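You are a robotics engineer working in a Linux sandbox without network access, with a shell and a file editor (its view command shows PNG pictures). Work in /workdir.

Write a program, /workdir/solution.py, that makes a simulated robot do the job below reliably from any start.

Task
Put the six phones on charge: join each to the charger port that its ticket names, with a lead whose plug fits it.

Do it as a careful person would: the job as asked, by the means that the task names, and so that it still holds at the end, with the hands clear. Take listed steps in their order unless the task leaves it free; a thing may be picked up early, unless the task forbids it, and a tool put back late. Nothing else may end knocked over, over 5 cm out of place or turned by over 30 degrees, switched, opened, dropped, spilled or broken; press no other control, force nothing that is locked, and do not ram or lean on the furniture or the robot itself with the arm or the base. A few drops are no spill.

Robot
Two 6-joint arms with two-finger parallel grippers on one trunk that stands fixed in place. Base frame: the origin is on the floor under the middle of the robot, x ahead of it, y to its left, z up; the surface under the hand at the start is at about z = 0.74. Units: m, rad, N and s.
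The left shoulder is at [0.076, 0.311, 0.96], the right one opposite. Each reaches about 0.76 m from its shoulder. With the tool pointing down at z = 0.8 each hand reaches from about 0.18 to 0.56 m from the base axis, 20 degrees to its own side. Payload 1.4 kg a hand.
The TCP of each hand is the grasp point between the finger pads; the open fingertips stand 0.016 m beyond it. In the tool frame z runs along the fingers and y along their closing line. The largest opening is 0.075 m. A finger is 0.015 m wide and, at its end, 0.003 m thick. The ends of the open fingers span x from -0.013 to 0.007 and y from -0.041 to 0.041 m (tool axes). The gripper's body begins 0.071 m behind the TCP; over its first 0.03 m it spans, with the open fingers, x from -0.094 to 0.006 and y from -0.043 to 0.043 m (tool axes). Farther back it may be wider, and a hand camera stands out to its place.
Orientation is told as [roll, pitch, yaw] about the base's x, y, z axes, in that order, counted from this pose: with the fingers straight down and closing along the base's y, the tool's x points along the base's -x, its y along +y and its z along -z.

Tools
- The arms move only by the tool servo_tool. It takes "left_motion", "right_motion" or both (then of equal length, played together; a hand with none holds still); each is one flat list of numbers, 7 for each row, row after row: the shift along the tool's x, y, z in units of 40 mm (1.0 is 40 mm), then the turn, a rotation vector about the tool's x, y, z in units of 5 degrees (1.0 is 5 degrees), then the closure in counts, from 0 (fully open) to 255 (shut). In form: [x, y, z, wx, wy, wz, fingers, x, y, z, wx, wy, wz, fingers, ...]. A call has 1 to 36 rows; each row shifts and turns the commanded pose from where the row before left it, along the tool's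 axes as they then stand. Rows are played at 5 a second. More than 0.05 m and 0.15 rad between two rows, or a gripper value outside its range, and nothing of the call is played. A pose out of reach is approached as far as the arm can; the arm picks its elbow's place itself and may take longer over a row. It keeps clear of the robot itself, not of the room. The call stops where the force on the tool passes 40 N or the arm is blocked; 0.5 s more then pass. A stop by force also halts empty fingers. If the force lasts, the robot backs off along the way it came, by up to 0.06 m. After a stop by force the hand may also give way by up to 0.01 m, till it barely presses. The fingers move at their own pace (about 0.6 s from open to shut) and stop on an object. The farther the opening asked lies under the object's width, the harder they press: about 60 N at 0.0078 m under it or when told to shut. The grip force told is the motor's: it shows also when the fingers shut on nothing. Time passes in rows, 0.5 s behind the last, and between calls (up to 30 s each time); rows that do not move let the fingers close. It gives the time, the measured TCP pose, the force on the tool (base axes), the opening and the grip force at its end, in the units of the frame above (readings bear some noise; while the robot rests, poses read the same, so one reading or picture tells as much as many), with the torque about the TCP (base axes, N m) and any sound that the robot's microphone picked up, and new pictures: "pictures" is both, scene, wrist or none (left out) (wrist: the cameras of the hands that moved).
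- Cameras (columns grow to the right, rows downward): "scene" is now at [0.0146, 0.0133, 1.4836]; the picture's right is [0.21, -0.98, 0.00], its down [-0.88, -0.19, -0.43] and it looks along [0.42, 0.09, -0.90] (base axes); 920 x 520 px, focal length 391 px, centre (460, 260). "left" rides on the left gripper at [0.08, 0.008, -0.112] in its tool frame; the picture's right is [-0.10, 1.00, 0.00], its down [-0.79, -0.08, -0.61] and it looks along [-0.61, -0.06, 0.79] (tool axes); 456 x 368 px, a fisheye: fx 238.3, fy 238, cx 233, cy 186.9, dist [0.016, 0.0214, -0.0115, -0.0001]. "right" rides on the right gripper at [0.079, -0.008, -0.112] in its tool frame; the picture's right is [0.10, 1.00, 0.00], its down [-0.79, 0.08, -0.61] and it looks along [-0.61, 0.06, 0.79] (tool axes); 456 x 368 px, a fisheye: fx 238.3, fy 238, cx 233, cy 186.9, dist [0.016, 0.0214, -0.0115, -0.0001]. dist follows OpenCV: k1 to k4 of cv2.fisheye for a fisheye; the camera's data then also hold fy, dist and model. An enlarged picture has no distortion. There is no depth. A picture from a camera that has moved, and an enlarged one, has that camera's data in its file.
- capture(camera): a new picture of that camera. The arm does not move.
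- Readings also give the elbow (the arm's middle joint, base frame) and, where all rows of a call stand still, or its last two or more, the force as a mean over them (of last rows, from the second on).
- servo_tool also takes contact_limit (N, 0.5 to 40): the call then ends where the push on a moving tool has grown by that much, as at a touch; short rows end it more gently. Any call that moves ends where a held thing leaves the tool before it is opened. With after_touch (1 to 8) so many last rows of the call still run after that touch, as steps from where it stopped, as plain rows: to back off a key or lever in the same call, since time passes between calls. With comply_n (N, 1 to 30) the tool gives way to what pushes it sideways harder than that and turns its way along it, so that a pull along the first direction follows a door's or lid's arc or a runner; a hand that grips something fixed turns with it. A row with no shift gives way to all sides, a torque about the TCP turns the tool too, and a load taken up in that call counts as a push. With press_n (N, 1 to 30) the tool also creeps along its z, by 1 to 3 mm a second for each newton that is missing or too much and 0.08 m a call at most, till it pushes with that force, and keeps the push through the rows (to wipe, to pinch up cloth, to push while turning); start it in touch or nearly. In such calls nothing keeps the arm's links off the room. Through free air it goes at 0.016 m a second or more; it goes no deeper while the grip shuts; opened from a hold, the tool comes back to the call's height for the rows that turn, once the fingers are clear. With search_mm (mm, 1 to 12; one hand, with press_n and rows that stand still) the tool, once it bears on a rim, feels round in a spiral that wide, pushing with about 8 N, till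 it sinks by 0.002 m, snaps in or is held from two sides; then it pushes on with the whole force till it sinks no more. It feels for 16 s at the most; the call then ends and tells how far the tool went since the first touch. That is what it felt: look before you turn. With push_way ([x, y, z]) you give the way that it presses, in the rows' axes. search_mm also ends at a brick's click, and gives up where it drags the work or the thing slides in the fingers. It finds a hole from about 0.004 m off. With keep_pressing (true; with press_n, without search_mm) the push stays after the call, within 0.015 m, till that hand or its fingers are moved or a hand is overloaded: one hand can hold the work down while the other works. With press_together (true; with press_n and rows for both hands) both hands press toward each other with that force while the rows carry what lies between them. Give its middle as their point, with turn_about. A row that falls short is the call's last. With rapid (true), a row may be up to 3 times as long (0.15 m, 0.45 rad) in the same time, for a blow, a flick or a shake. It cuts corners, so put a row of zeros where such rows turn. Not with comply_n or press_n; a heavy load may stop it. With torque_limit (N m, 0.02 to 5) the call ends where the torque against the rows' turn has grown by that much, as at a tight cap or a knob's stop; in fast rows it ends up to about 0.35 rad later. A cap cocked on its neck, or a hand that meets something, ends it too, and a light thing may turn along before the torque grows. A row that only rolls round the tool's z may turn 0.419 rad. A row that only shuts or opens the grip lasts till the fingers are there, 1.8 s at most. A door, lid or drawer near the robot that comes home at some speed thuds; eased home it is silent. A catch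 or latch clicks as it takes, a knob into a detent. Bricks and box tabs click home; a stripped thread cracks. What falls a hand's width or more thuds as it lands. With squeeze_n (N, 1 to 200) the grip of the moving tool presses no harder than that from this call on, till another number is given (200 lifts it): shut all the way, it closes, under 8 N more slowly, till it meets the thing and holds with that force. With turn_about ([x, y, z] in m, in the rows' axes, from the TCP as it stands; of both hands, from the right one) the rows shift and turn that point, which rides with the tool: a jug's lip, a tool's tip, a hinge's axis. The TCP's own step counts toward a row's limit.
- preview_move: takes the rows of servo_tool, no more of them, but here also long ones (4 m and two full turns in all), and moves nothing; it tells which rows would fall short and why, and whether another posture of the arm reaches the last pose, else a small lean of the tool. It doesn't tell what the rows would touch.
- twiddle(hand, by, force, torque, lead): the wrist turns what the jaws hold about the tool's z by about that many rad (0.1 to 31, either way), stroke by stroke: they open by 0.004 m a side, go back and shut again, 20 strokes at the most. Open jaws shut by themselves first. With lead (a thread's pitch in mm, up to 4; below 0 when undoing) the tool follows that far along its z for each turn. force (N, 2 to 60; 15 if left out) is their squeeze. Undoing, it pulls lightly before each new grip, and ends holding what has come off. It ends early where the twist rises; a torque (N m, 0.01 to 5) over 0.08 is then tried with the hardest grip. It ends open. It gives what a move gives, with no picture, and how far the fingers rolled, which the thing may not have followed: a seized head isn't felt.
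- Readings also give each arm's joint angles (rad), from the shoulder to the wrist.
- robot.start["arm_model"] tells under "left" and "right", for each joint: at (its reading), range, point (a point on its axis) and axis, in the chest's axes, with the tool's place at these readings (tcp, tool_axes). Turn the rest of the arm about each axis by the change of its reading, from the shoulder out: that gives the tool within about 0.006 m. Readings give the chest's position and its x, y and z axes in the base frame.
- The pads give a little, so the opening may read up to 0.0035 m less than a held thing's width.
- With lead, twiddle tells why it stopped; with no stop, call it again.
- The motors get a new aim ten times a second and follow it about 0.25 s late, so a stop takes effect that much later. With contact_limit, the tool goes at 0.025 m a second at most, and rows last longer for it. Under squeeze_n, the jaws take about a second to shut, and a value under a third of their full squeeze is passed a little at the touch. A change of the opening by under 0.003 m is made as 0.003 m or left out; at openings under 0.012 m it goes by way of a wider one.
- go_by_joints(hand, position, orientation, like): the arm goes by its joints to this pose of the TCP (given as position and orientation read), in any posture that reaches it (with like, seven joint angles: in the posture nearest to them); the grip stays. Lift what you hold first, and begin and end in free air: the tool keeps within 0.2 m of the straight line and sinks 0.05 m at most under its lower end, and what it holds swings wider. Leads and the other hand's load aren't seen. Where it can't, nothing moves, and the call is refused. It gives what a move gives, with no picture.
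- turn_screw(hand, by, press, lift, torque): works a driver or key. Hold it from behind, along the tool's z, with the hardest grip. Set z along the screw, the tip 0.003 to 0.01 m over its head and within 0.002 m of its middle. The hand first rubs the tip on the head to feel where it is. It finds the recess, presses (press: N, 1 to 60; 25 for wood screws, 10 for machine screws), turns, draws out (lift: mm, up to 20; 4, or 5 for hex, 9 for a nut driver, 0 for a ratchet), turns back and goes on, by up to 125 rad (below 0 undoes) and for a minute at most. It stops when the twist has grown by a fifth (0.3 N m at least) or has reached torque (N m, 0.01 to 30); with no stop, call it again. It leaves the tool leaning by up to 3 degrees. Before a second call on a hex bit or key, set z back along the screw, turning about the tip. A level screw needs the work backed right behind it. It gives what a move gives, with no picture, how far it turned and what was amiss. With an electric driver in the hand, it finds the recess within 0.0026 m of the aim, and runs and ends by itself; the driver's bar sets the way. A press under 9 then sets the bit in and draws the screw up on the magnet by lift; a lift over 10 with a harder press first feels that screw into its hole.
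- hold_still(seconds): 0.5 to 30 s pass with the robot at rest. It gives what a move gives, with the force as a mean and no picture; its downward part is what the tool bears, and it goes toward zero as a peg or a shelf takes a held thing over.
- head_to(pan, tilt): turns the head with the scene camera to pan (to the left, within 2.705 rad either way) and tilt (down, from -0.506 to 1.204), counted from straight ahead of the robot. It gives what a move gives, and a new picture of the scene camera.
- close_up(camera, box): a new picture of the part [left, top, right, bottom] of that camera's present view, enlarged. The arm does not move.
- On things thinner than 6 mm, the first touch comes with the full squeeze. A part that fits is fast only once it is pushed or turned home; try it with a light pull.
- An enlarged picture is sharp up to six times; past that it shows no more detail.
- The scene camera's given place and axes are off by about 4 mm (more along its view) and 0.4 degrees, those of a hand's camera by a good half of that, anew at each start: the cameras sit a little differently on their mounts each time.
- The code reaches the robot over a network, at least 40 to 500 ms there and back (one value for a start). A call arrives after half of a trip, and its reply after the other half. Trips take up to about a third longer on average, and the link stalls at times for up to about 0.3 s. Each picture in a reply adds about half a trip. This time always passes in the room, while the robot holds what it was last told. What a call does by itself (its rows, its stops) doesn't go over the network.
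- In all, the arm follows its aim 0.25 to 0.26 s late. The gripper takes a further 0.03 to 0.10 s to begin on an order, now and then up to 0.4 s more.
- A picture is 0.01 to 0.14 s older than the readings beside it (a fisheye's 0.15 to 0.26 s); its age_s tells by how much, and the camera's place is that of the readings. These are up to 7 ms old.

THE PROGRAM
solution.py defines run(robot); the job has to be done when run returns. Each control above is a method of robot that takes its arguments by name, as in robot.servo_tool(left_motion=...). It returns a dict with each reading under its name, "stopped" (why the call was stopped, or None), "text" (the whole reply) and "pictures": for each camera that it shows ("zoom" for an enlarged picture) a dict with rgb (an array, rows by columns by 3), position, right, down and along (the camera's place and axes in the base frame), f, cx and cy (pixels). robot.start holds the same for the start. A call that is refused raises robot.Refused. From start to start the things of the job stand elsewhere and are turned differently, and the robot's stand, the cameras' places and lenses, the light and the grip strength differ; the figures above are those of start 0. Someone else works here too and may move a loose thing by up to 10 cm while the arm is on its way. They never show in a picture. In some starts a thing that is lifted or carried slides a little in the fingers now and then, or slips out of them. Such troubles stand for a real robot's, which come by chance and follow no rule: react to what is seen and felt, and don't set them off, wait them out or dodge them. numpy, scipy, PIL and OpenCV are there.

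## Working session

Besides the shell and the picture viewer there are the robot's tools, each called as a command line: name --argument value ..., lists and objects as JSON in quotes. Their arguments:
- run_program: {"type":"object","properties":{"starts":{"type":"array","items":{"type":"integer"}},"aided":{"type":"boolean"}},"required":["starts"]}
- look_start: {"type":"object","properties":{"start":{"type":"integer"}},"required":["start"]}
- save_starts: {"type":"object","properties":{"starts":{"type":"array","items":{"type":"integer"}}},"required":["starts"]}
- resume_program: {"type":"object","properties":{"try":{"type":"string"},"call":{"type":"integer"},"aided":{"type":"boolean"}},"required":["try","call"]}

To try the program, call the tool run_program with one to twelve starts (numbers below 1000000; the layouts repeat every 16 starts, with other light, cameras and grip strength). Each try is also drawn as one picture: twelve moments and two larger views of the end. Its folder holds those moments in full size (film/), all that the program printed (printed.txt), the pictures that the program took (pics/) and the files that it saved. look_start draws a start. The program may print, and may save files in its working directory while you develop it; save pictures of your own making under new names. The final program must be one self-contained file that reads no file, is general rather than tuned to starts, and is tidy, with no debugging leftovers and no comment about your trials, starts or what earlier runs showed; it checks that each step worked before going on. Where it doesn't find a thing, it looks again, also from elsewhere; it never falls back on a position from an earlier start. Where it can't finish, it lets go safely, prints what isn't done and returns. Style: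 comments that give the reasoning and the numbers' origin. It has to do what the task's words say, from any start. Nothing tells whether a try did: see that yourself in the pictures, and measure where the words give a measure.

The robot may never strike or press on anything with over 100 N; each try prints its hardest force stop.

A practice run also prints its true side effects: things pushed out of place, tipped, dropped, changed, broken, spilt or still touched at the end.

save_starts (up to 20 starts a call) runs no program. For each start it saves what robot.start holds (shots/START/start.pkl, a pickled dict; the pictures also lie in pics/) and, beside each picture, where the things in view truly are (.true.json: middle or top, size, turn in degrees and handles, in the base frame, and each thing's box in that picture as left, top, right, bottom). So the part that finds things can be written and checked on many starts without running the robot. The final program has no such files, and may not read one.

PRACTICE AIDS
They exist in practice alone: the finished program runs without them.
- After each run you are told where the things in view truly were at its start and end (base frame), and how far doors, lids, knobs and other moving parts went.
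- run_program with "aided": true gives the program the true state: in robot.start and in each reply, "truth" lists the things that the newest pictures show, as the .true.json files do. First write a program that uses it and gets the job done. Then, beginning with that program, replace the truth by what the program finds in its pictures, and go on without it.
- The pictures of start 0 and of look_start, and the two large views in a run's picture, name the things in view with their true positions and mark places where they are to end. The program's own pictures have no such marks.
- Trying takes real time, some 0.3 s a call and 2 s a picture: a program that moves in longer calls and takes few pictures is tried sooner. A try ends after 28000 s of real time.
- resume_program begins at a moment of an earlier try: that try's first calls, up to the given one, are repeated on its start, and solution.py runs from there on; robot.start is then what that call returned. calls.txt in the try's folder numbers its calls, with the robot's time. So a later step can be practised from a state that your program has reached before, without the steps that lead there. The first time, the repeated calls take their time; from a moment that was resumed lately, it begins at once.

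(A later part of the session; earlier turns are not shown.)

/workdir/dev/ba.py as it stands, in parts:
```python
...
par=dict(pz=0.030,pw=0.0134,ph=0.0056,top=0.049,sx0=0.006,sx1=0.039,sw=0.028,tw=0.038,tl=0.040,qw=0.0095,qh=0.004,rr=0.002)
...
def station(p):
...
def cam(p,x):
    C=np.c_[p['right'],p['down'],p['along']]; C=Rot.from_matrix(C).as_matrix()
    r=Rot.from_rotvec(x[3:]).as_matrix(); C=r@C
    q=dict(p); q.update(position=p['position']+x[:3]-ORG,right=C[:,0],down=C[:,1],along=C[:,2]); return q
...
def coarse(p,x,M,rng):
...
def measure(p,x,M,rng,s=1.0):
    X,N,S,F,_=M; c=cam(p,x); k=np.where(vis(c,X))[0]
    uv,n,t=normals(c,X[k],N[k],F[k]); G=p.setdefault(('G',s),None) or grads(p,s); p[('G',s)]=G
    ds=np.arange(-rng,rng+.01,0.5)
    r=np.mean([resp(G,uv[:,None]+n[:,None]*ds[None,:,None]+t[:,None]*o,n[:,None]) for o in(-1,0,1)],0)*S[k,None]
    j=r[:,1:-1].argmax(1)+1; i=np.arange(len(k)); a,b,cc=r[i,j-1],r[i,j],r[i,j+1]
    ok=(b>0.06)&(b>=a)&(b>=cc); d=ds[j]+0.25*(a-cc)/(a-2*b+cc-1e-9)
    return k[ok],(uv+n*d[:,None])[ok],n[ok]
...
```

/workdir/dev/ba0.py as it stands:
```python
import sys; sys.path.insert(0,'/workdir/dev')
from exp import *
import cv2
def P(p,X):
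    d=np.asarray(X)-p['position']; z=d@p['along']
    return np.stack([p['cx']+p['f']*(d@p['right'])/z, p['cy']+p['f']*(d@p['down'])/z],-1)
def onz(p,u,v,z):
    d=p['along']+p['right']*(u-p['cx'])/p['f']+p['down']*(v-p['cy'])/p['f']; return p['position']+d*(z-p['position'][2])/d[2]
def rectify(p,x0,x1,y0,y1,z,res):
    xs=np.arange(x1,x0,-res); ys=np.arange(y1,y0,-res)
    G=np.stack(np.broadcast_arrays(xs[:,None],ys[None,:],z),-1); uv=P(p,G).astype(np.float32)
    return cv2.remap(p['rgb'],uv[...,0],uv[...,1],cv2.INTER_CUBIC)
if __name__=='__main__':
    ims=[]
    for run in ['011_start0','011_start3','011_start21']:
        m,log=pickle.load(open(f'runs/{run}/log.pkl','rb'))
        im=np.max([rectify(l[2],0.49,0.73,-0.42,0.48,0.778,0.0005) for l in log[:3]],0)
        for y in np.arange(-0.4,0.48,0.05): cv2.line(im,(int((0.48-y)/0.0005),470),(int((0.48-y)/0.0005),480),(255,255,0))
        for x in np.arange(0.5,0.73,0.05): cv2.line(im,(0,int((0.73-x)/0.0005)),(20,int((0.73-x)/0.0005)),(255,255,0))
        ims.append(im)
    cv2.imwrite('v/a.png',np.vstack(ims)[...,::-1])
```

View /workdir/v/a.png

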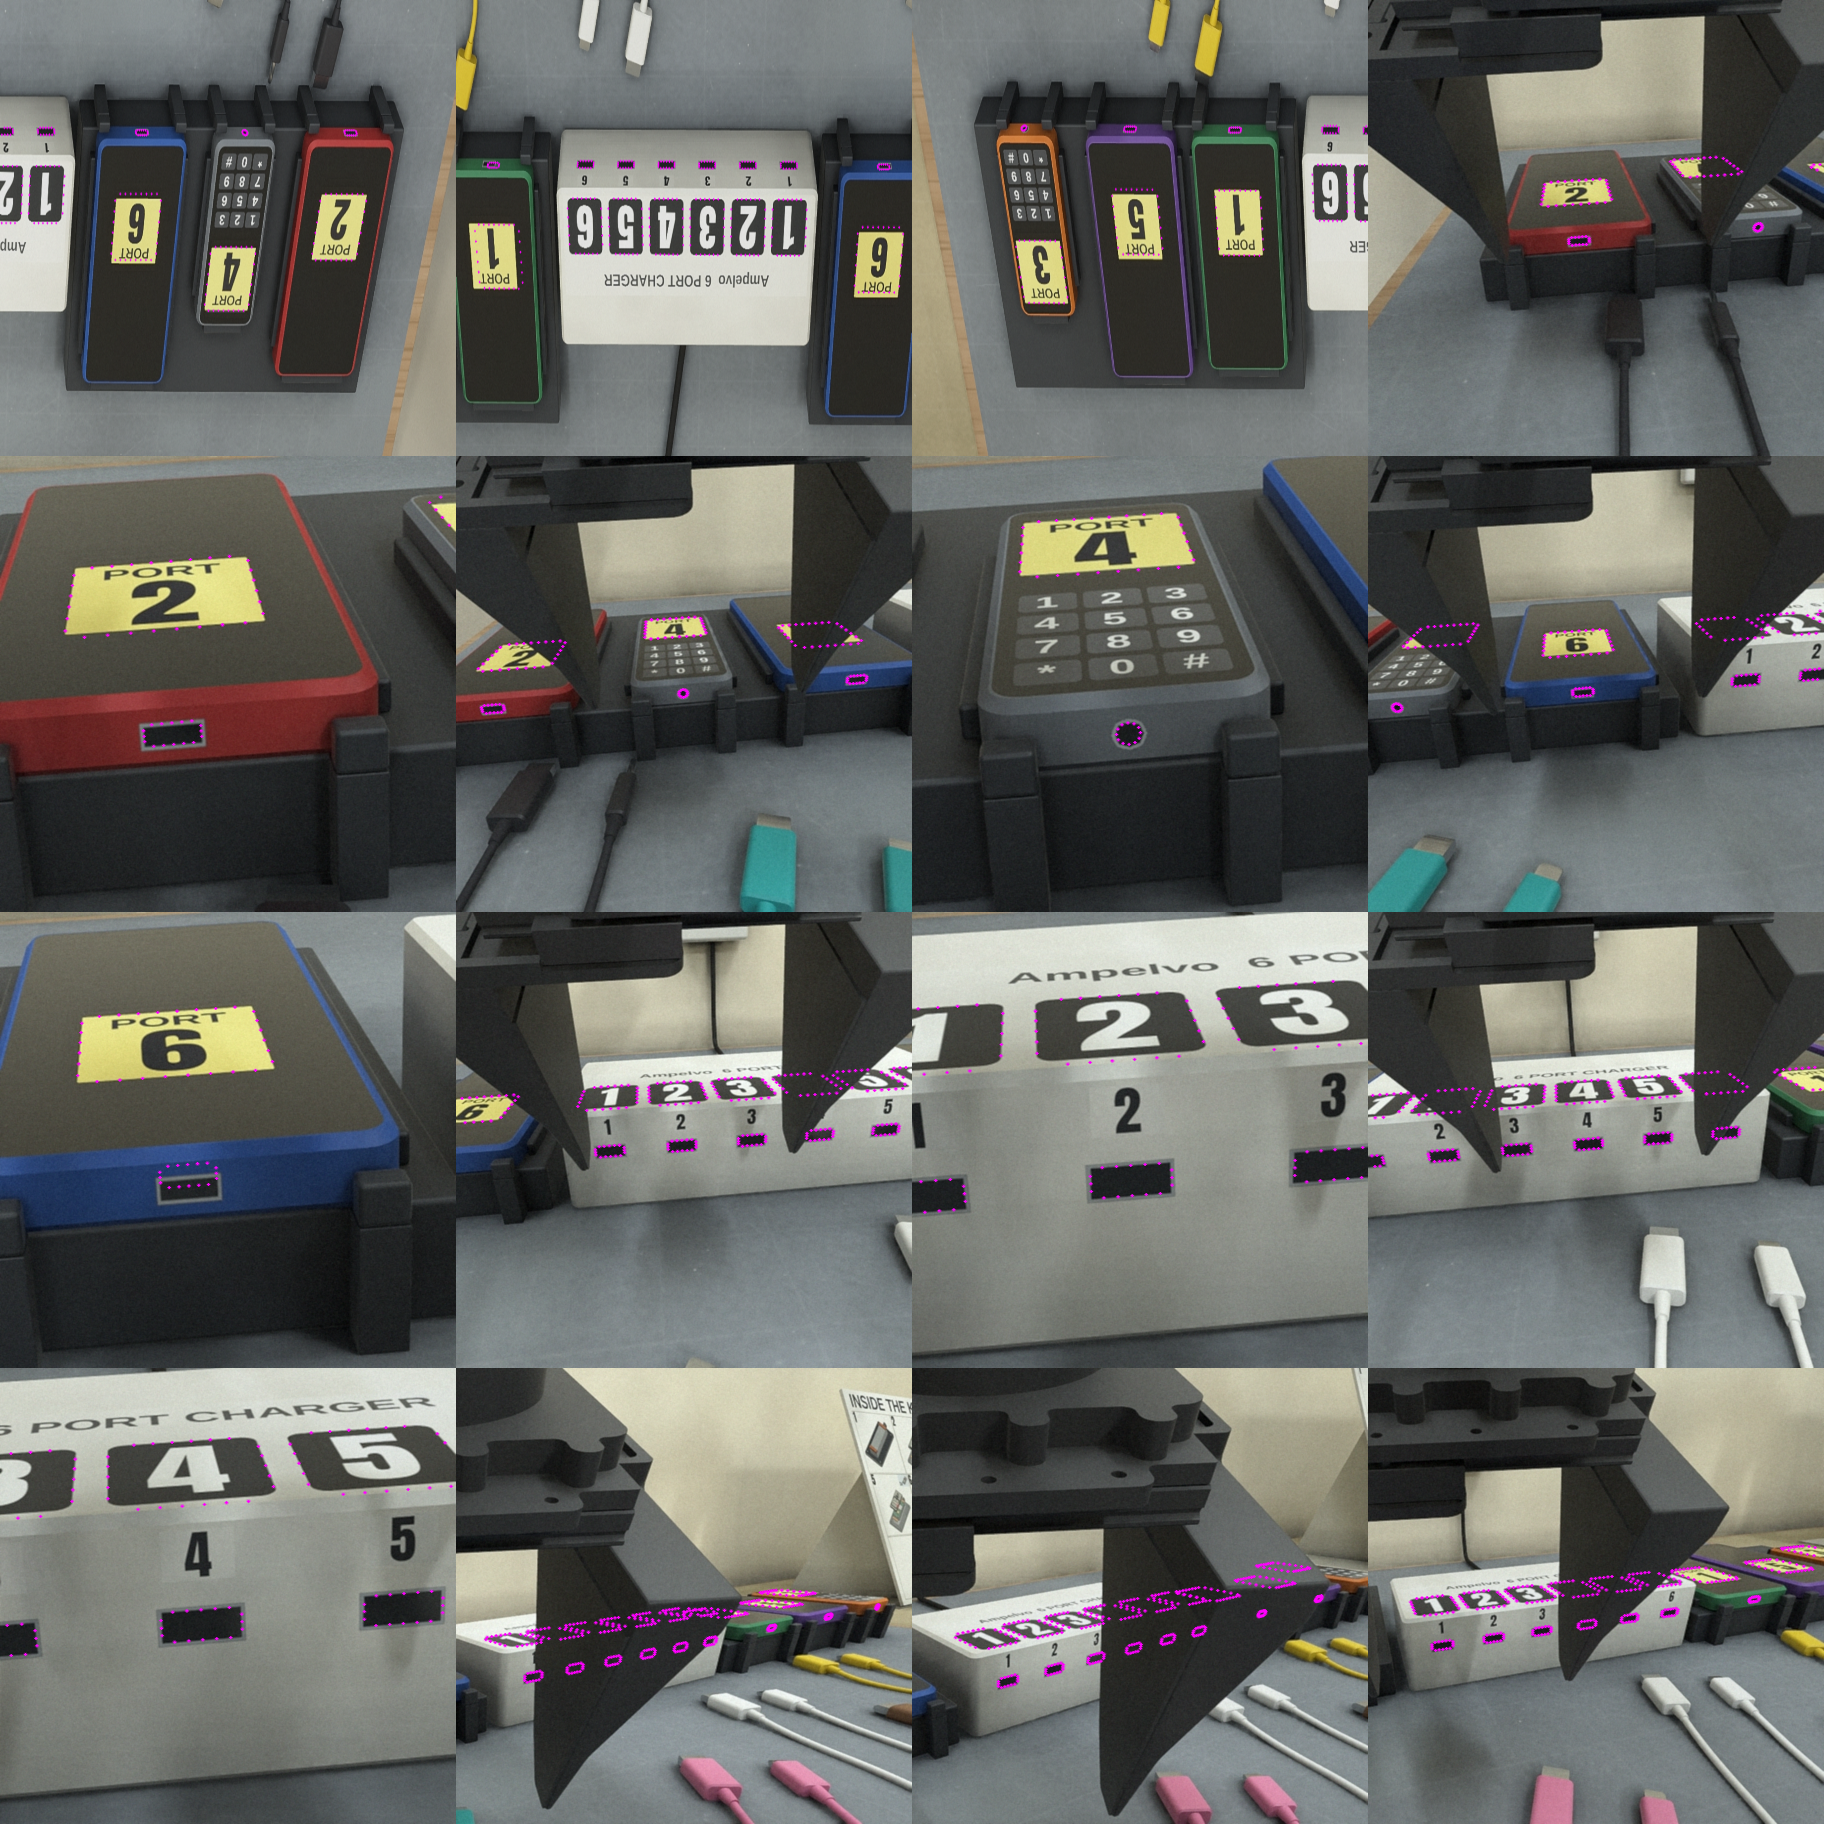

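```bash
cd /workdir; cat > dev/ba2.py <<'E'
from ba import *
import ba
pics=[]
for run in ['011_start0','011_start3','011_start21']:
    m,log=pickle.load(open(f'runs/{run}/log.pkl','rb'))
    pics+=[(run,l[0],l[1],l[2]) for l in log]
xs=pickle.load(open('dev/xs.pkl','rb'))
grp=[];keys={}
for i,(run,side,r,p) in enumerate(pics):
    k=(run,side) if side=='scene' else i
    grp.append(keys.setdefault(k,len(keys)))
X=np.zeros((len(keys),6))
for g,x,p in zip(grp,xs,pics): X[g]=x
par.update(tx0=.051,tx2=.053,tx3=.049,tx4=.052,sx0=0.007,sx1=0.039)
M=station(par)
for g in {g for g,p in zip(grp,pics) if p[1]=='scene'}:
    ps=[p[3] for gg,p in zip(grp,pics) if gg==g]; x=coarse(ps[1],np.zeros(6),M,70); X[g]=x
names=[k for k in par if k not in('pz',) and not k.startswith('ty')]
for it,rng in enumerate([8,6,5,4,3,3,2,2,1.5,1.5]):
    M=station(par); dM=[]
    for k in names:
        q=dict(par); q[k]+=1e-5; dM.append((station(q)[0]-M[0])/1e-5)
    dM=np.array(dM); n_=len(names); H=np.zeros((n_+X.size,)*2); b=np.zeros(len(H)); tot=[];cnt=[]
    for g,(run,side,r,p) in zip(grp,pics):
        x=X[g]; k,m,n=measure(p,x,M,rng); p.pop(('G',1.0))
        c=cam(p,x); f=lambda c,Y:np.sum((P(c,Y)-m)*n,1); r0=f(c,M[0][k])
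        JX=np.array([(f(c,M[0][k]+e*1e-6)-r0)/1e-6 for e in np.eye(3)]).T
        J=np.c_[np.einsum('pkj,kj->kp',dM[:,k],JX),np.array([(f(cam(p,x+e*1e-6),M[0][k])-r0)/1e-6 for e in np.eye(6)]).T]
        w=1/(1+(r0/(rng/4))**2); idx=np.r_[np.arange(n_),n_+6*g+np.arange(6)]
        H[np.ix_(idx,idx)]+=J.T@(J*w[:,None]); b[idx]+=J.T@(w*r0); tot+=list(r0); cnt.append((abs(r0)<0.5).sum())
    for g in range(len(X)):
        i=n_+6*g+np.arange(6); w=np.array([60,60,60,15,15,15.])**2; H[i,i]+=w; b[i]+=w*X[g]
    H[range(n_),range(n_)]+=1e4
    d=-np.linalg.solve(H,b)
    for k,v in zip(names,d): par[k]+=v
    X+=d[n_:].reshape(-1,6); print(it,len(tot),np.median(np.abs(tot)),flush=True)
print({k:round(v*1e3,2) for k,v in par.items()})
C=np.linalg.inv(H)*0.2**2
pickle.dump((par,[X[g] for g in grp],[C[n_+6*g:n_+6*g+6,n_+6*g:n_+6*g+6] for g in grp],cnt),open('dev/ba.pkl','wb'))
for g,(run,side,r,p),c in zip(grp,pics,cnt):
    print(run,side,int(p['f']),c,np.round(X[g,:3]*1e3,1),np.round(np.degrees(X[g,3:]),2),np.round(np.sqrt(np.diag(C)[n_+6*g:n_+6*g+3])*1e3,1))
E
time python3 dev/ba2.py | sed 's/np.float64//g'
```

```text
0 23335 0.3908086764623234
1 23258 0.19569308675323543
2 23247 0.15982107375885635
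3 23145 0.15282392531848582
4 23065 0.15041897247792171
5 23068 0.14661736754412755
6 22963 0.143874614877119
7 22928 0.1384167894209941
8 22808 0.1351458686739896
9 22794 0.13190497981705696
{'pz': 30.0, 'pw': (13.24), 'ph': (5.65), 'top': (50.13), 'sx0': (5.4), 'sx1': (38.24), 'sw': (27.83), 'tw': (38.3), 'tl': (40.5), 'qw': (9.26), 'qh': (2.9), 'rr': (1.98), 'y0': (340.06), 'x0': (-0.15), 'z0': (30.05), 'tz0': (36.88), 'tx0': (51.4), 'ty0': 0.0, 'y1': (252.02), 'x1': (-0.19), 'z1': (30.02), 'tz1': (36.88), 'tx1': (84.4), 'ty1': 0.0, 'y2': (166.06), 'x2': (-0.07), 'z2': (30.02), 'tz2': (36.87), 'tx2': (54.43), 'ty2': 0.0, 'y3': (-165.99), 'x3': (0.08), 'z3': (29.92), 'tz3': (36.79), 'tx3': (50.63), 'ty3': 0.0, 'y4': (-254.08), 'x4': (0.23), 'z4': (29.75), 'tz4': (36.63), 'tx4': (53.78), 'ty4': 0.0, 'y5': (-342.25), 'x5': (0.24), 'z5': (29.6), 'tz5': (36.39), 'tx5': (82.94), 'ty5': 0.0}
011_start0 scene 2151 190 [0.7 2.1 4.8] [-0.33  0.16  0.  ] [0.4 0.2 0.3]
011_start0 scene 2151 312 [0.7 2.1 4.8] [-0.33  0.16  0.  ] [0.4 0.2 0.3]
011_start0 scene 2151 177 [0.7 2.1 4.8] [-0.33  0.16  0.  ] [0.4 0.2 0.3]
011_start0 left 400 69 [0.2 4.6 0.3] [-0.43 -1.38 -0.51] [0.1 0.2 0.2]
011_start0 left 1145 40 [-1.   3.7 -0.7] [-0.28 -1.57 -0.36] [0.1 0.1 0.2]
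011_start0 left 397 98 [-0.   4.1  0.4] [-0.52 -1.39 -0.6 ] [0.1 0.2 0.1]
011_start0 left 1142 31 [-1.   3.4  0.6] [-0.49 -1.38 -0.47] [0.2 0.2 0.2]
011_start0 left 398 105 [-0.2  4.4  0. ] [-0.63 -1.11 -0.66] [0.1 0.2 0.1]
011_start0 left 1145 33 [-1.4  4.2 -0.4] [-0.62 -1.3  -0.64] [0.1 0.2 0.2]
011_start0 left 398 173 [-0.4  4.1 -0.9] [-0.76 -1.02 -0.68] [0.1 0.1 0.2]
011_start0 left 1157 84 [-0.5  3.7 -0.9] [-0.67 -1.04 -0.56] [0.1 0.2 0.1]
011_start0 left 399 175 [-0.4  4.  -1.9] [-0.65 -0.83 -0.66] [0.1 0.2 0.1]
011_start0 left 1157 86 [-0.5  3.4 -2.2] [-0.59 -0.89 -0.54] [0.1 0.2 0.1]
011_start0 left 452 98 [-1.9  4.9  1.7] [-0.41 -1.11 -0.06] [0.6 0.2 0.3]
011_start0 left 501 122 [ 2.4  7.1 -1.8] [-0.85 -1.41 -0.33] [0.3 0.1 0.4]
011_start0 left 372 230 [0.5 5.3 0.3] [-0.66 -0.97 -0.14] [0.2 0.1 0.2]
011_start0 left 387 186 [ 1.   4.5 -1.5] [-0.68 -0.68 -0.25] [0.1 0.2 0.2]
011_start0 left 353 174 [-1.3  2.9 -1.8] [-0.55 -0.58 -0.69] [0.1 0.2 0.2]
011_start0 left 414 190 [ 2.2  5.9 -0.3] [-0.48 -0.99 -0.77] [0.3 0.1 0.2]
011_start0 left 423 200 [ 0.9  3.7 -2.1] [-0.67 -0.65 -0.21] [0.2 0.2 0.2]
011_start0 left 340 230 [-0.7  2.9 -2. ] [-0.72 -0.76 -0.36] [0.2 0.1 0.2]
011_start0 left 559 156 [-2.8  3.8  2.5] [-0.12 -1.16  0.5 ] [0.3 0.2 0.3]
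011_start0 left 468 229 [ 1.   5.7 -0.4] [-0.53 -1.24 -0.27] [0.2 0.1 0.2]
011_start0 left 422 150 [-0.9  4.6  0.6] [-0.48 -1.37 -0.15] [0.3 0.1 0.3]
011_start0 left 570 173 [-0.9  4.3  1. ] [-0.56 -0.99 -0.43] [0.3 0.1 0.3]
011_start0 left 490 213 [ 0.6  2.5 -2.5] [-0.62 -0.41 -0.15] [0.2 0.2 0.2]
011_start0 left 461 172 [-1.5  2.1 -2.5] [-0.52 -0.63 -0.43] [0.1 0.3 0.3]
011_start0 right 397 70 [ 4.8 -2.  -3. ] [ 0.7  -0.17  1.27] [0.1 0.2 0.2]
011_start0 right 1156 32 [ 3.8 -2.7 -3.1] [ 0.56 -0.24  1.47] [0.2 0.2 0.2]
011_start0 right 395 89 [ 4.6 -2.1 -1.7] [ 0.67 -0.12  1.7 ] [0.1 0.2 0.1]
011_start0 right 1142 33 [ 3.7 -1.6 -2.2] [ 0.54 -0.31  1.53] [0.1 0.2 0.2]
011_start0 right 396 106 [ 4.7 -2.7 -2.2] [0.52 0.06 1.63] [0.1 0.2 0.1]
011_start0 right 1154 33 [ 3.6 -2.3 -2.5] [ 0.46 -0.07  1.49] [0.1 0.2 0.2]
011_start0 right 397 168 [ 5.  -2.9 -3.1] [0.35 0.11 1.66] [0.1 0.1 0.1]
011_start0 right 1145 76 [ 4.8 -2.8 -2.8] [0.27 0.23 1.55] [0.1 0.2 0.1]
011_start0 right 394 170 [ 4.6 -2.5 -4.1] [0.09 0.38 1.52] [0.1 0.1 0.1]
011_start0 right 1153 74 [ 4.7 -2.7 -3.7] [0.11 0.43 1.51] [0.1 0.2 0.1]
011_start0 right 535 184 [ 5.7 -2.5 -3.1] [0.12 0.06 1.47] [0.2 0.2 0.2]
011_start0 right 640 240 [ 6.7 -1.6 -2.5] [ 0.18 -0.32  1.36] [0.3 0.1 0.2]
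011_start0 right 382 259 [ 6.1 -4.5 -3. ] [0.06 0.23 1.33] [0.1 0.1 0.2]
011_start0 right 573 116 [ 7.4 -1.6 -2.4] [ 0.49 -0.24  1.34] [0.7 0.4 0.4]
011_start0 right 362 186 [ 5.4 -4.1 -3.4] [0.3  0.31 1.2 ] [0.1 0.2 0.2]
011_start0 right 435 165 [ 4.9 -3.2 -3.8] [0.06 0.54 1.33] [0.1 0.3 0.3]
011_start0 right 445 225 [ 6.4 -2.9 -3.2] [ 0.06 -0.01  1.44] [0.2 0.1 0.2]
011_start0 right 496 242 [ 8.  -1.7 -2.5] [ 0.37 -0.25  1.44] [0.3 0.1 0.2]
011_start0 right 433 176 [ 5.8 -4.3 -3.3] [-0.03  0.32  1.53] [0.1 0.3 0.2]
011_start0 right 496 194 [ 6.3 -3.2 -3.3] [0.16 0.14 1.49] [0.3 0.4 0.3]
011_start0 right 558 85 [ 1.9  2.5 -1.3] [ 0.05 -0.37  0.05] [0.4 0.2 0.5]
011_start0 right 413 158 [ 6.2 -4.1 -3.3] [0.25 0.34 1.23] [0.1 0.4 0.3]
011_start0 right 565 214 [ 7.1 -2.1 -3.2] [ 0.18 -0.28  1.48] [0.2 0.1 0.3]
011_start0 right 503 136 [1.4 3.4 1. ] [-0.41 -0.23  0.02] [0.3 0.1 0.3]
011_start3 scene 2092 167 [ 5.7  3.6 -1.1] [ 0.22  0.19 -0.05] [0.4 0.2 0.3]
011_start3 scene 2079 283 [ 5.7  3.6 -1.1] [ 0.22  0.19 -0.05] [0.4 0.2 0.3]
011_start3 scene 2080 194 [ 5.7  3.6 -1.1] [ 0.22  0.19 -0.05] [0.4 0.2 0.3]
011_start3 left 395 74 [6.  7.1 2.1] [ 2.12  1.42 -2.78] [0.1 0.2 0.2]
011_start3 left 1154 39 [5.2 6.1 1.2] [ 2.36  1.2  -2.57] [0.1 0.1 0.2]
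011_start3 left 399 93 [5.9 7.1 1.2] [ 2.68  1.32 -3.09] [0.1 0.2 0.1]
011_start3 left 1148 31 [4.8 6.4 1.6] [ 2.69  1.34 -2.94] [0.2 0.2 0.2]
011_start3 left 398 93 [6.3 8.6 1.5] [ 3.2   0.96 -3.06] [0.1 0.2 0.1]
011_start3 left 1146 19 [-0.7  6.4 -7.6] [ 3.38 -1.42 -2.5 ] [0.2 0.5 0.2]
011_start3 left 396 159 [ 6. 10. -0.] [ 3.53  0.57 -3.15] [0.1 0.1 0.1]
011_start3 left 1140 78 [6.  9.6 0. ] [ 3.55  0.55 -3.08] [0.1 0.2 0.1]
011_start3 left 396 171 [ 6.2 10.6 -1.7] [ 3.78  0.12 -3.16] [0.1 0.1 0.2]
011_start3 left 1156 76 [ 6.1 10.5 -1.2] [ 3.79  0.27 -3.14] [0.1 0.2 0.1]
011_start3 left 446 77 [6.9 4.5 2. ] [ 2.85  0.49 -2.36] [0.6 0.2 0.4]
011_start3 left 496 131 [6.9 5.9 3.3] [ 2.86  0.3  -2.13] [0.3 0.1 0.3]
011_start3 left 372 204 [ 8.5 10.5  1.3] [ 3.27  0.32 -2.85] [0.2 0.1 0.2]
011_start3 left 392 192 [ 9.  12.3 -1.2] [ 3.65 -0.03 -3.03] [0.1 0.2 0.2]
011_start3 left 354 182 [ 4.1 11.2 -2. ] [ 4.17  0.75 -3.06] [0.1 0.2 0.2]
011_start3 left 415 184 [9.7 8.6 0.9] [ 3.62 -0.06 -2.56] [0.4 0.2 0.3]
011_start3 left 430 195 [ 6.1 12.4 -3. ] [ 3.94  0.39 -2.98] [0.2 0.2 0.2]
011_start3 left 338 244 [ 4.3 10.3 -2.7] [ 3.41  0.21 -3.45] [0.1 0.1 0.1]
011_start3 left 554 178 [10.7  6.4  1.4] [ 2.87 -0.11 -2.61] [0.4 0.2 0.3]
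011_start3 left 468 192 [10.8 10.6  0.4] [ 3.55 -0.44 -2.54] [0.3 0.3 0.3]
011_start3 left 422 88 [3.6 0.7 3.7] [ 3.46  0.16 -1.28] [0.3 0.1 0.4]
011_start3 left 572 61 [ 6.7 -0.3 -4.2] [ 2.35 -0.12 -1.55] [0.5 0.3 0.5]
011_start3 left 491 229 [ 6.2 12.6 -3.6] [ 4.21  0.39 -2.86] [0.2 0.2 0.2]
011_start3 left 460 157 [  5.5 -23.7  -1.8] [ 4.45  0.67 -2.64] [0.1 0.4 0.3]
011_start3 right 397 69 [ 3.7  5.8 -4.7] [ 2.97 -0.61 -3.3 ] [0.1 0.2 0.2]
011_start3 right 1145 19 [ 7.3 -2.7 -8.6] [ 3.58 -0.96 -0.79] [0.5 0.2 0.5]
011_start3 right 398 82 [ 3.   6.1 -4.2] [ 2.87 -0.18 -3.11] [0.1 0.2 0.2]
011_start3 right 1143 33 [ 1.7  5.7 -4.7] [ 2.82 -0.38 -3.02] [0.1 0.2 0.2]
011_start3 right 398 105 [ 3.   5.2 -4.6] [ 2.63  0.14 -3.08] [0.1 0.2 0.1]
011_start3 right 1157 33 [ 1.6  4.8 -5. ] [ 2.59  0.05 -3.02] [0.1 0.2 0.1]
011_start3 right 397 163 [ 4.1  5.1 -5.6] [ 2.52  0.03 -3.15] [0.1 0.2 0.1]
011_start3 right 1156 71 [ 3.9  4.9 -5.2] [ 2.53  0.05 -3.11] [0.1 0.2 0.1]
011_start3 right 400 164 [ 4.2  5.7 -5.9] [ 2.41 -0.02 -3.21] [0.1 0.2 0.1]
011_start3 right 1159 70 [ 4.1  5.  -6.7] [ 2.34  0.19 -3.2 ] [0.1 0.2 0.1]
011_start3 right 530 192 [ 1.5  5.6 -6. ] [ 2.25  0.5  -3.29] [0.2 0.2 0.2]
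011_start3 right 644 203 [-1.   5.2 -5.2] [ 2.16  1.07 -3.11] [0.4 0.2 0.3]
011_start3 right 382 246 [ 5.7  3.7 -6. ] [ 2.7   0.16 -3.2 ] [0.1 0.2 0.2]
011_start3 right 576 86 [ 2.   3.3 -4.9] [ 1.97  0.55 -3.09] [0.8 0.7 0.5]
011_start3 right 356 209 [ 7.   3.9 -5.9] [ 2.15 -0.14 -3.81] [0.1 0.2 0.2]
011_start3 right 436 165 [ 5.5  4.7 -7.8] [ 2.42  0.05 -3.37] [0.1 0.3 0.3]
011_start3 right 443 238 [ 1.   5.  -5.7] [ 2.24  0.82 -3.24] [0.2 0.1 0.2]
011_start3 right 497 209 [-0.7  4.3 -5.2] [ 1.76  0.83 -3.51] [0.3 0.2 0.2]
011_start3 right 429 178 [ 4.7  3.1 -6. ] [ 2.38  0.59 -3.18] [0.1 0.3 0.3]
011_start3 right 488 176 [ 1.8  3.7 -6.1] [ 2.06  0.61 -3.25] [0.3 0.4 0.3]
011_start3 right 557 111 [-1.1  5.5 -5.5] [ 2.01  0.65 -3.55] [0.4 0.2 0.3]
011_start3 right 412 159 [ 6.7  4.2 -5.8] [ 2.13  0.22 -3.79] [0.2 0.5 0.3]
011_start3 right 562 192 [ 0.3  4.5 -5.6] [ 2.2   0.97 -3.08] [0.3 0.1 0.3]
011_start3 right 504 199 [-1.1  5.  -5.4] [ 1.97  0.77 -3.38] [0.2 0.1 0.2]
011_start21 scene 2088 178 [7.9 4.5 0.8] [0.4  0.59 0.09] [0.3 0.2 0.3]
011_start21 scene 2102 316 [7.9 4.5 0.8] [0.4  0.59 0.09] [0.3 0.2 0.3]
011_start21 scene 2088 201 [7.9 4.5 0.8] [0.4  0.59 0.09] [0.3 0.2 0.3]
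011_start21 left 397 62 [-1.1  2.4 -0.6] [ 0.19 -1.09 -0.61] [0.1 0.2 0.2]
011_start21 left 1142 42 [-1.6  1.1 -2.1] [ 0.35 -1.46 -0.38] [0.1 0.1 0.1]
011_start21 left 396 77 [-0.6  1.5 -1. ] [-0.01 -1.41 -0.79] [0.1 0.2 0.1]
011_start21 left 1154 33 [-0.9  0.5 -0.7] [ 0.07 -1.32 -0.59] [0.2 0.2 0.2]
011_start21 left 399 96 [-0.7  1.6 -1.5] [-0.02 -1.34 -0.67] [0.1 0.2 0.2]
011_start21 left 1157 20 [ -7.6   1.4 -11.4] [ 0.03 -3.82 -0.62] [0.2 0.5 0.2]
011_start21 left 398 166 [-1.6  0.7 -2.7] [-0.08 -1.38 -0.58] [0.1 0.1 0.2]
011_start21 left 1156 88 [-1.7  0.5 -3.7] [-0.06 -1.64 -0.53] [0.  0.2 0.1]
011_start21 left 398 163 [-1.4  1.2 -4.2] [-0.09 -1.38 -0.83] [0.1 0.2 0.2]
011_start21 left 1143 84 [-1.8  0.2 -4.9] [-0.03 -1.62 -0.56] [0.  0.2 0.1]
011_start21 left 449 67 [-12.9   2.    2.8] [ 0.53 -1.19  1.07] [0.6 0.2 0.4]
011_start21 left 498 112 [-0.9  5.  -1.9] [-0.07 -1.51 -0.26] [0.5 0.4 0.4]
011_start21 left 375 203 [-1.3  2.4 -1.3] [-0.06 -1.27 -0.11] [0.2 0.1 0.2]
011_start21 left 391 165 [ 0.   0.9 -3.6] [-0.13 -1.2  -0.25] [0.1 0.3 0.2]
011_start21 left 352 157 [-1.6  0.8 -4. ] [ 0.01 -1.19 -0.81] [0.1 0.3 0.2]
011_start21 left 414 170 [-2.9  1.2 -1.1] [ 0.28 -1.4   0.17] [0.3 0.2 0.2]
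011_start21 left 429 178 [ 0.4  1.5 -4.8] [-0.17 -1.33 -0.49] [0.2 0.2 0.2]
011_start21 left 333 180 [-1.2  0.3 -5.1] [-0.2  -1.52 -0.64] [0.2 0.1 0.2]
011_start21 left 554 134 [-1.4  3.8 -0.8] [ 0.23 -1.55 -0.02] [0.5 0.2 0.4]
011_start21 left 466 217 [-1.6  2.6 -1.3] [ 0.03 -1.5   0.04] [0.2 0.2 0.2]
011_start21 left 418 100 [-4.7  1.4 -0.3] [ 0.27 -1.58  0.3 ] [0.4 0.2 0.4]
011_start21 left 575 156 [-3.3  1.7  0.5] [ 0.05 -1.26 -0.32] [0.4 0.1 0.3]
011_start21 left 487 193 [ 0.2 -0.2 -4.8] [-0.12 -1.13 -0.36] [0.2 0.2 0.2]
011_start21 left 454 176 [-1.6  0.5 -4.7] [-0.03 -1.3  -0.64] [0.1 0.3 0.2]
011_start21 right 397 27 [ 16.1  -2.3 -11.5] [1.34 2.26 0.54] [0.2 0.2 0.3]
011_start21 right 1156 16 [ 19.5   3.2 -17.2] [-2.43  1.16  0.17] [0.7 0.2 0.8]
011_start21 right 397 82 [ 9.6 -0.8 -4.9] [-2.69  2.94  1.18] [0.1 0.2 0.1]
011_start21 right 1156 32 [ 8.5 -1.1 -5.5] [-2.73  2.73  1.23] [0.1 0.2 0.2]
011_start21 right 400 82 [10.4 -2.6 -5.1] [-3.32  2.43  1.18] [0.1 0.2 0.2]
011_start21 right 1146 33 [ 9.3 -2.6 -5.6] [-3.34  2.26  1.14] [0.1 0.2 0.1]
011_start21 right 397 144 [10.8 -5.1 -7.6] [-3.91  1.84  1.26] [0.1 0.2 0.1]
011_start21 right 1156 60 [10.7 -5.  -7.5] [-3.97  1.87  1.25] [0.1 0.2 0.1]
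011_start21 right 397 167 [11.1 -5.5 -8.8] [-4.16  1.35  1.27] [0.1 0.2 0.1]
011_start21 right 1143 65 [10.9 -5.7 -8.3] [-4.16  1.48  1.32] [0.  0.2 0.1]
011_start21 right 531 164 [13.1 -4.2 -6.4] [-3.92  1.5   1.09] [0.2 0.2 0.3]
011_start21 right 641 232 [12.9 -0.8 -4.8] [-3.57  1.77  0.64] [0.4 0.1 0.3]
011_start21 right 383 169 [13.7 26.5 -7.2] [-4.22  1.58  0.83] [0.1 0.4 0.3]
011_start21 right 569 118 [12.2 -1.  -3.7] [-3.16  2.23  1.03] [0.5 0.3 0.4]
011_start21 right 360 151 [13.3 30.  -8.4] [-4.33  1.7   0.53] [0.1 0.2 0.3]
011_start21 right 430 170 [12.4 -7.5 -9.1] [-4.37  1.38  1.16] [0.1 0.3 0.2]
011_start21 right 436 171 [13.5 -3.5 -6.8] [-3.91  1.61  0.8 ] [0.2 0.1 0.2]
011_start21 right 495 240 [13.9 -1.  -3.4] [-3.6   1.45  1.03] [0.2 0.1 0.2]
011_start21 right 432 182 [14.5 -7.5 -7.8] [-4.47  0.98  1.18] [0.1 0.3 0.2]
011_start21 right 487 193 [13.7 -4.7 -6.3] [-4.04  1.36  1.2 ] [0.3 0.4 0.3]
011_start21 right 560 81 [13.9 -2.1 -3.5] [-3.17  2.19  1.54] [0.6 0.5 0.5]
011_start21 right 414 152 [13.2 26.1 -8.2] [-4.08  1.31  1.4 ] [0.1 0.4 0.3]
011_start21 right 565 198 [12.9 -1.4 -5.7] [-3.73  1.57  0.72] [0.3 0.2 0.3]
011_start21 right 506 156 [12.5 -0.4 -4.7] [-3.5   1.54  0.86] [0.3 0.1 0.3]
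real	0m25.055s
user	0m19.825s
sys	0m0.327s
```

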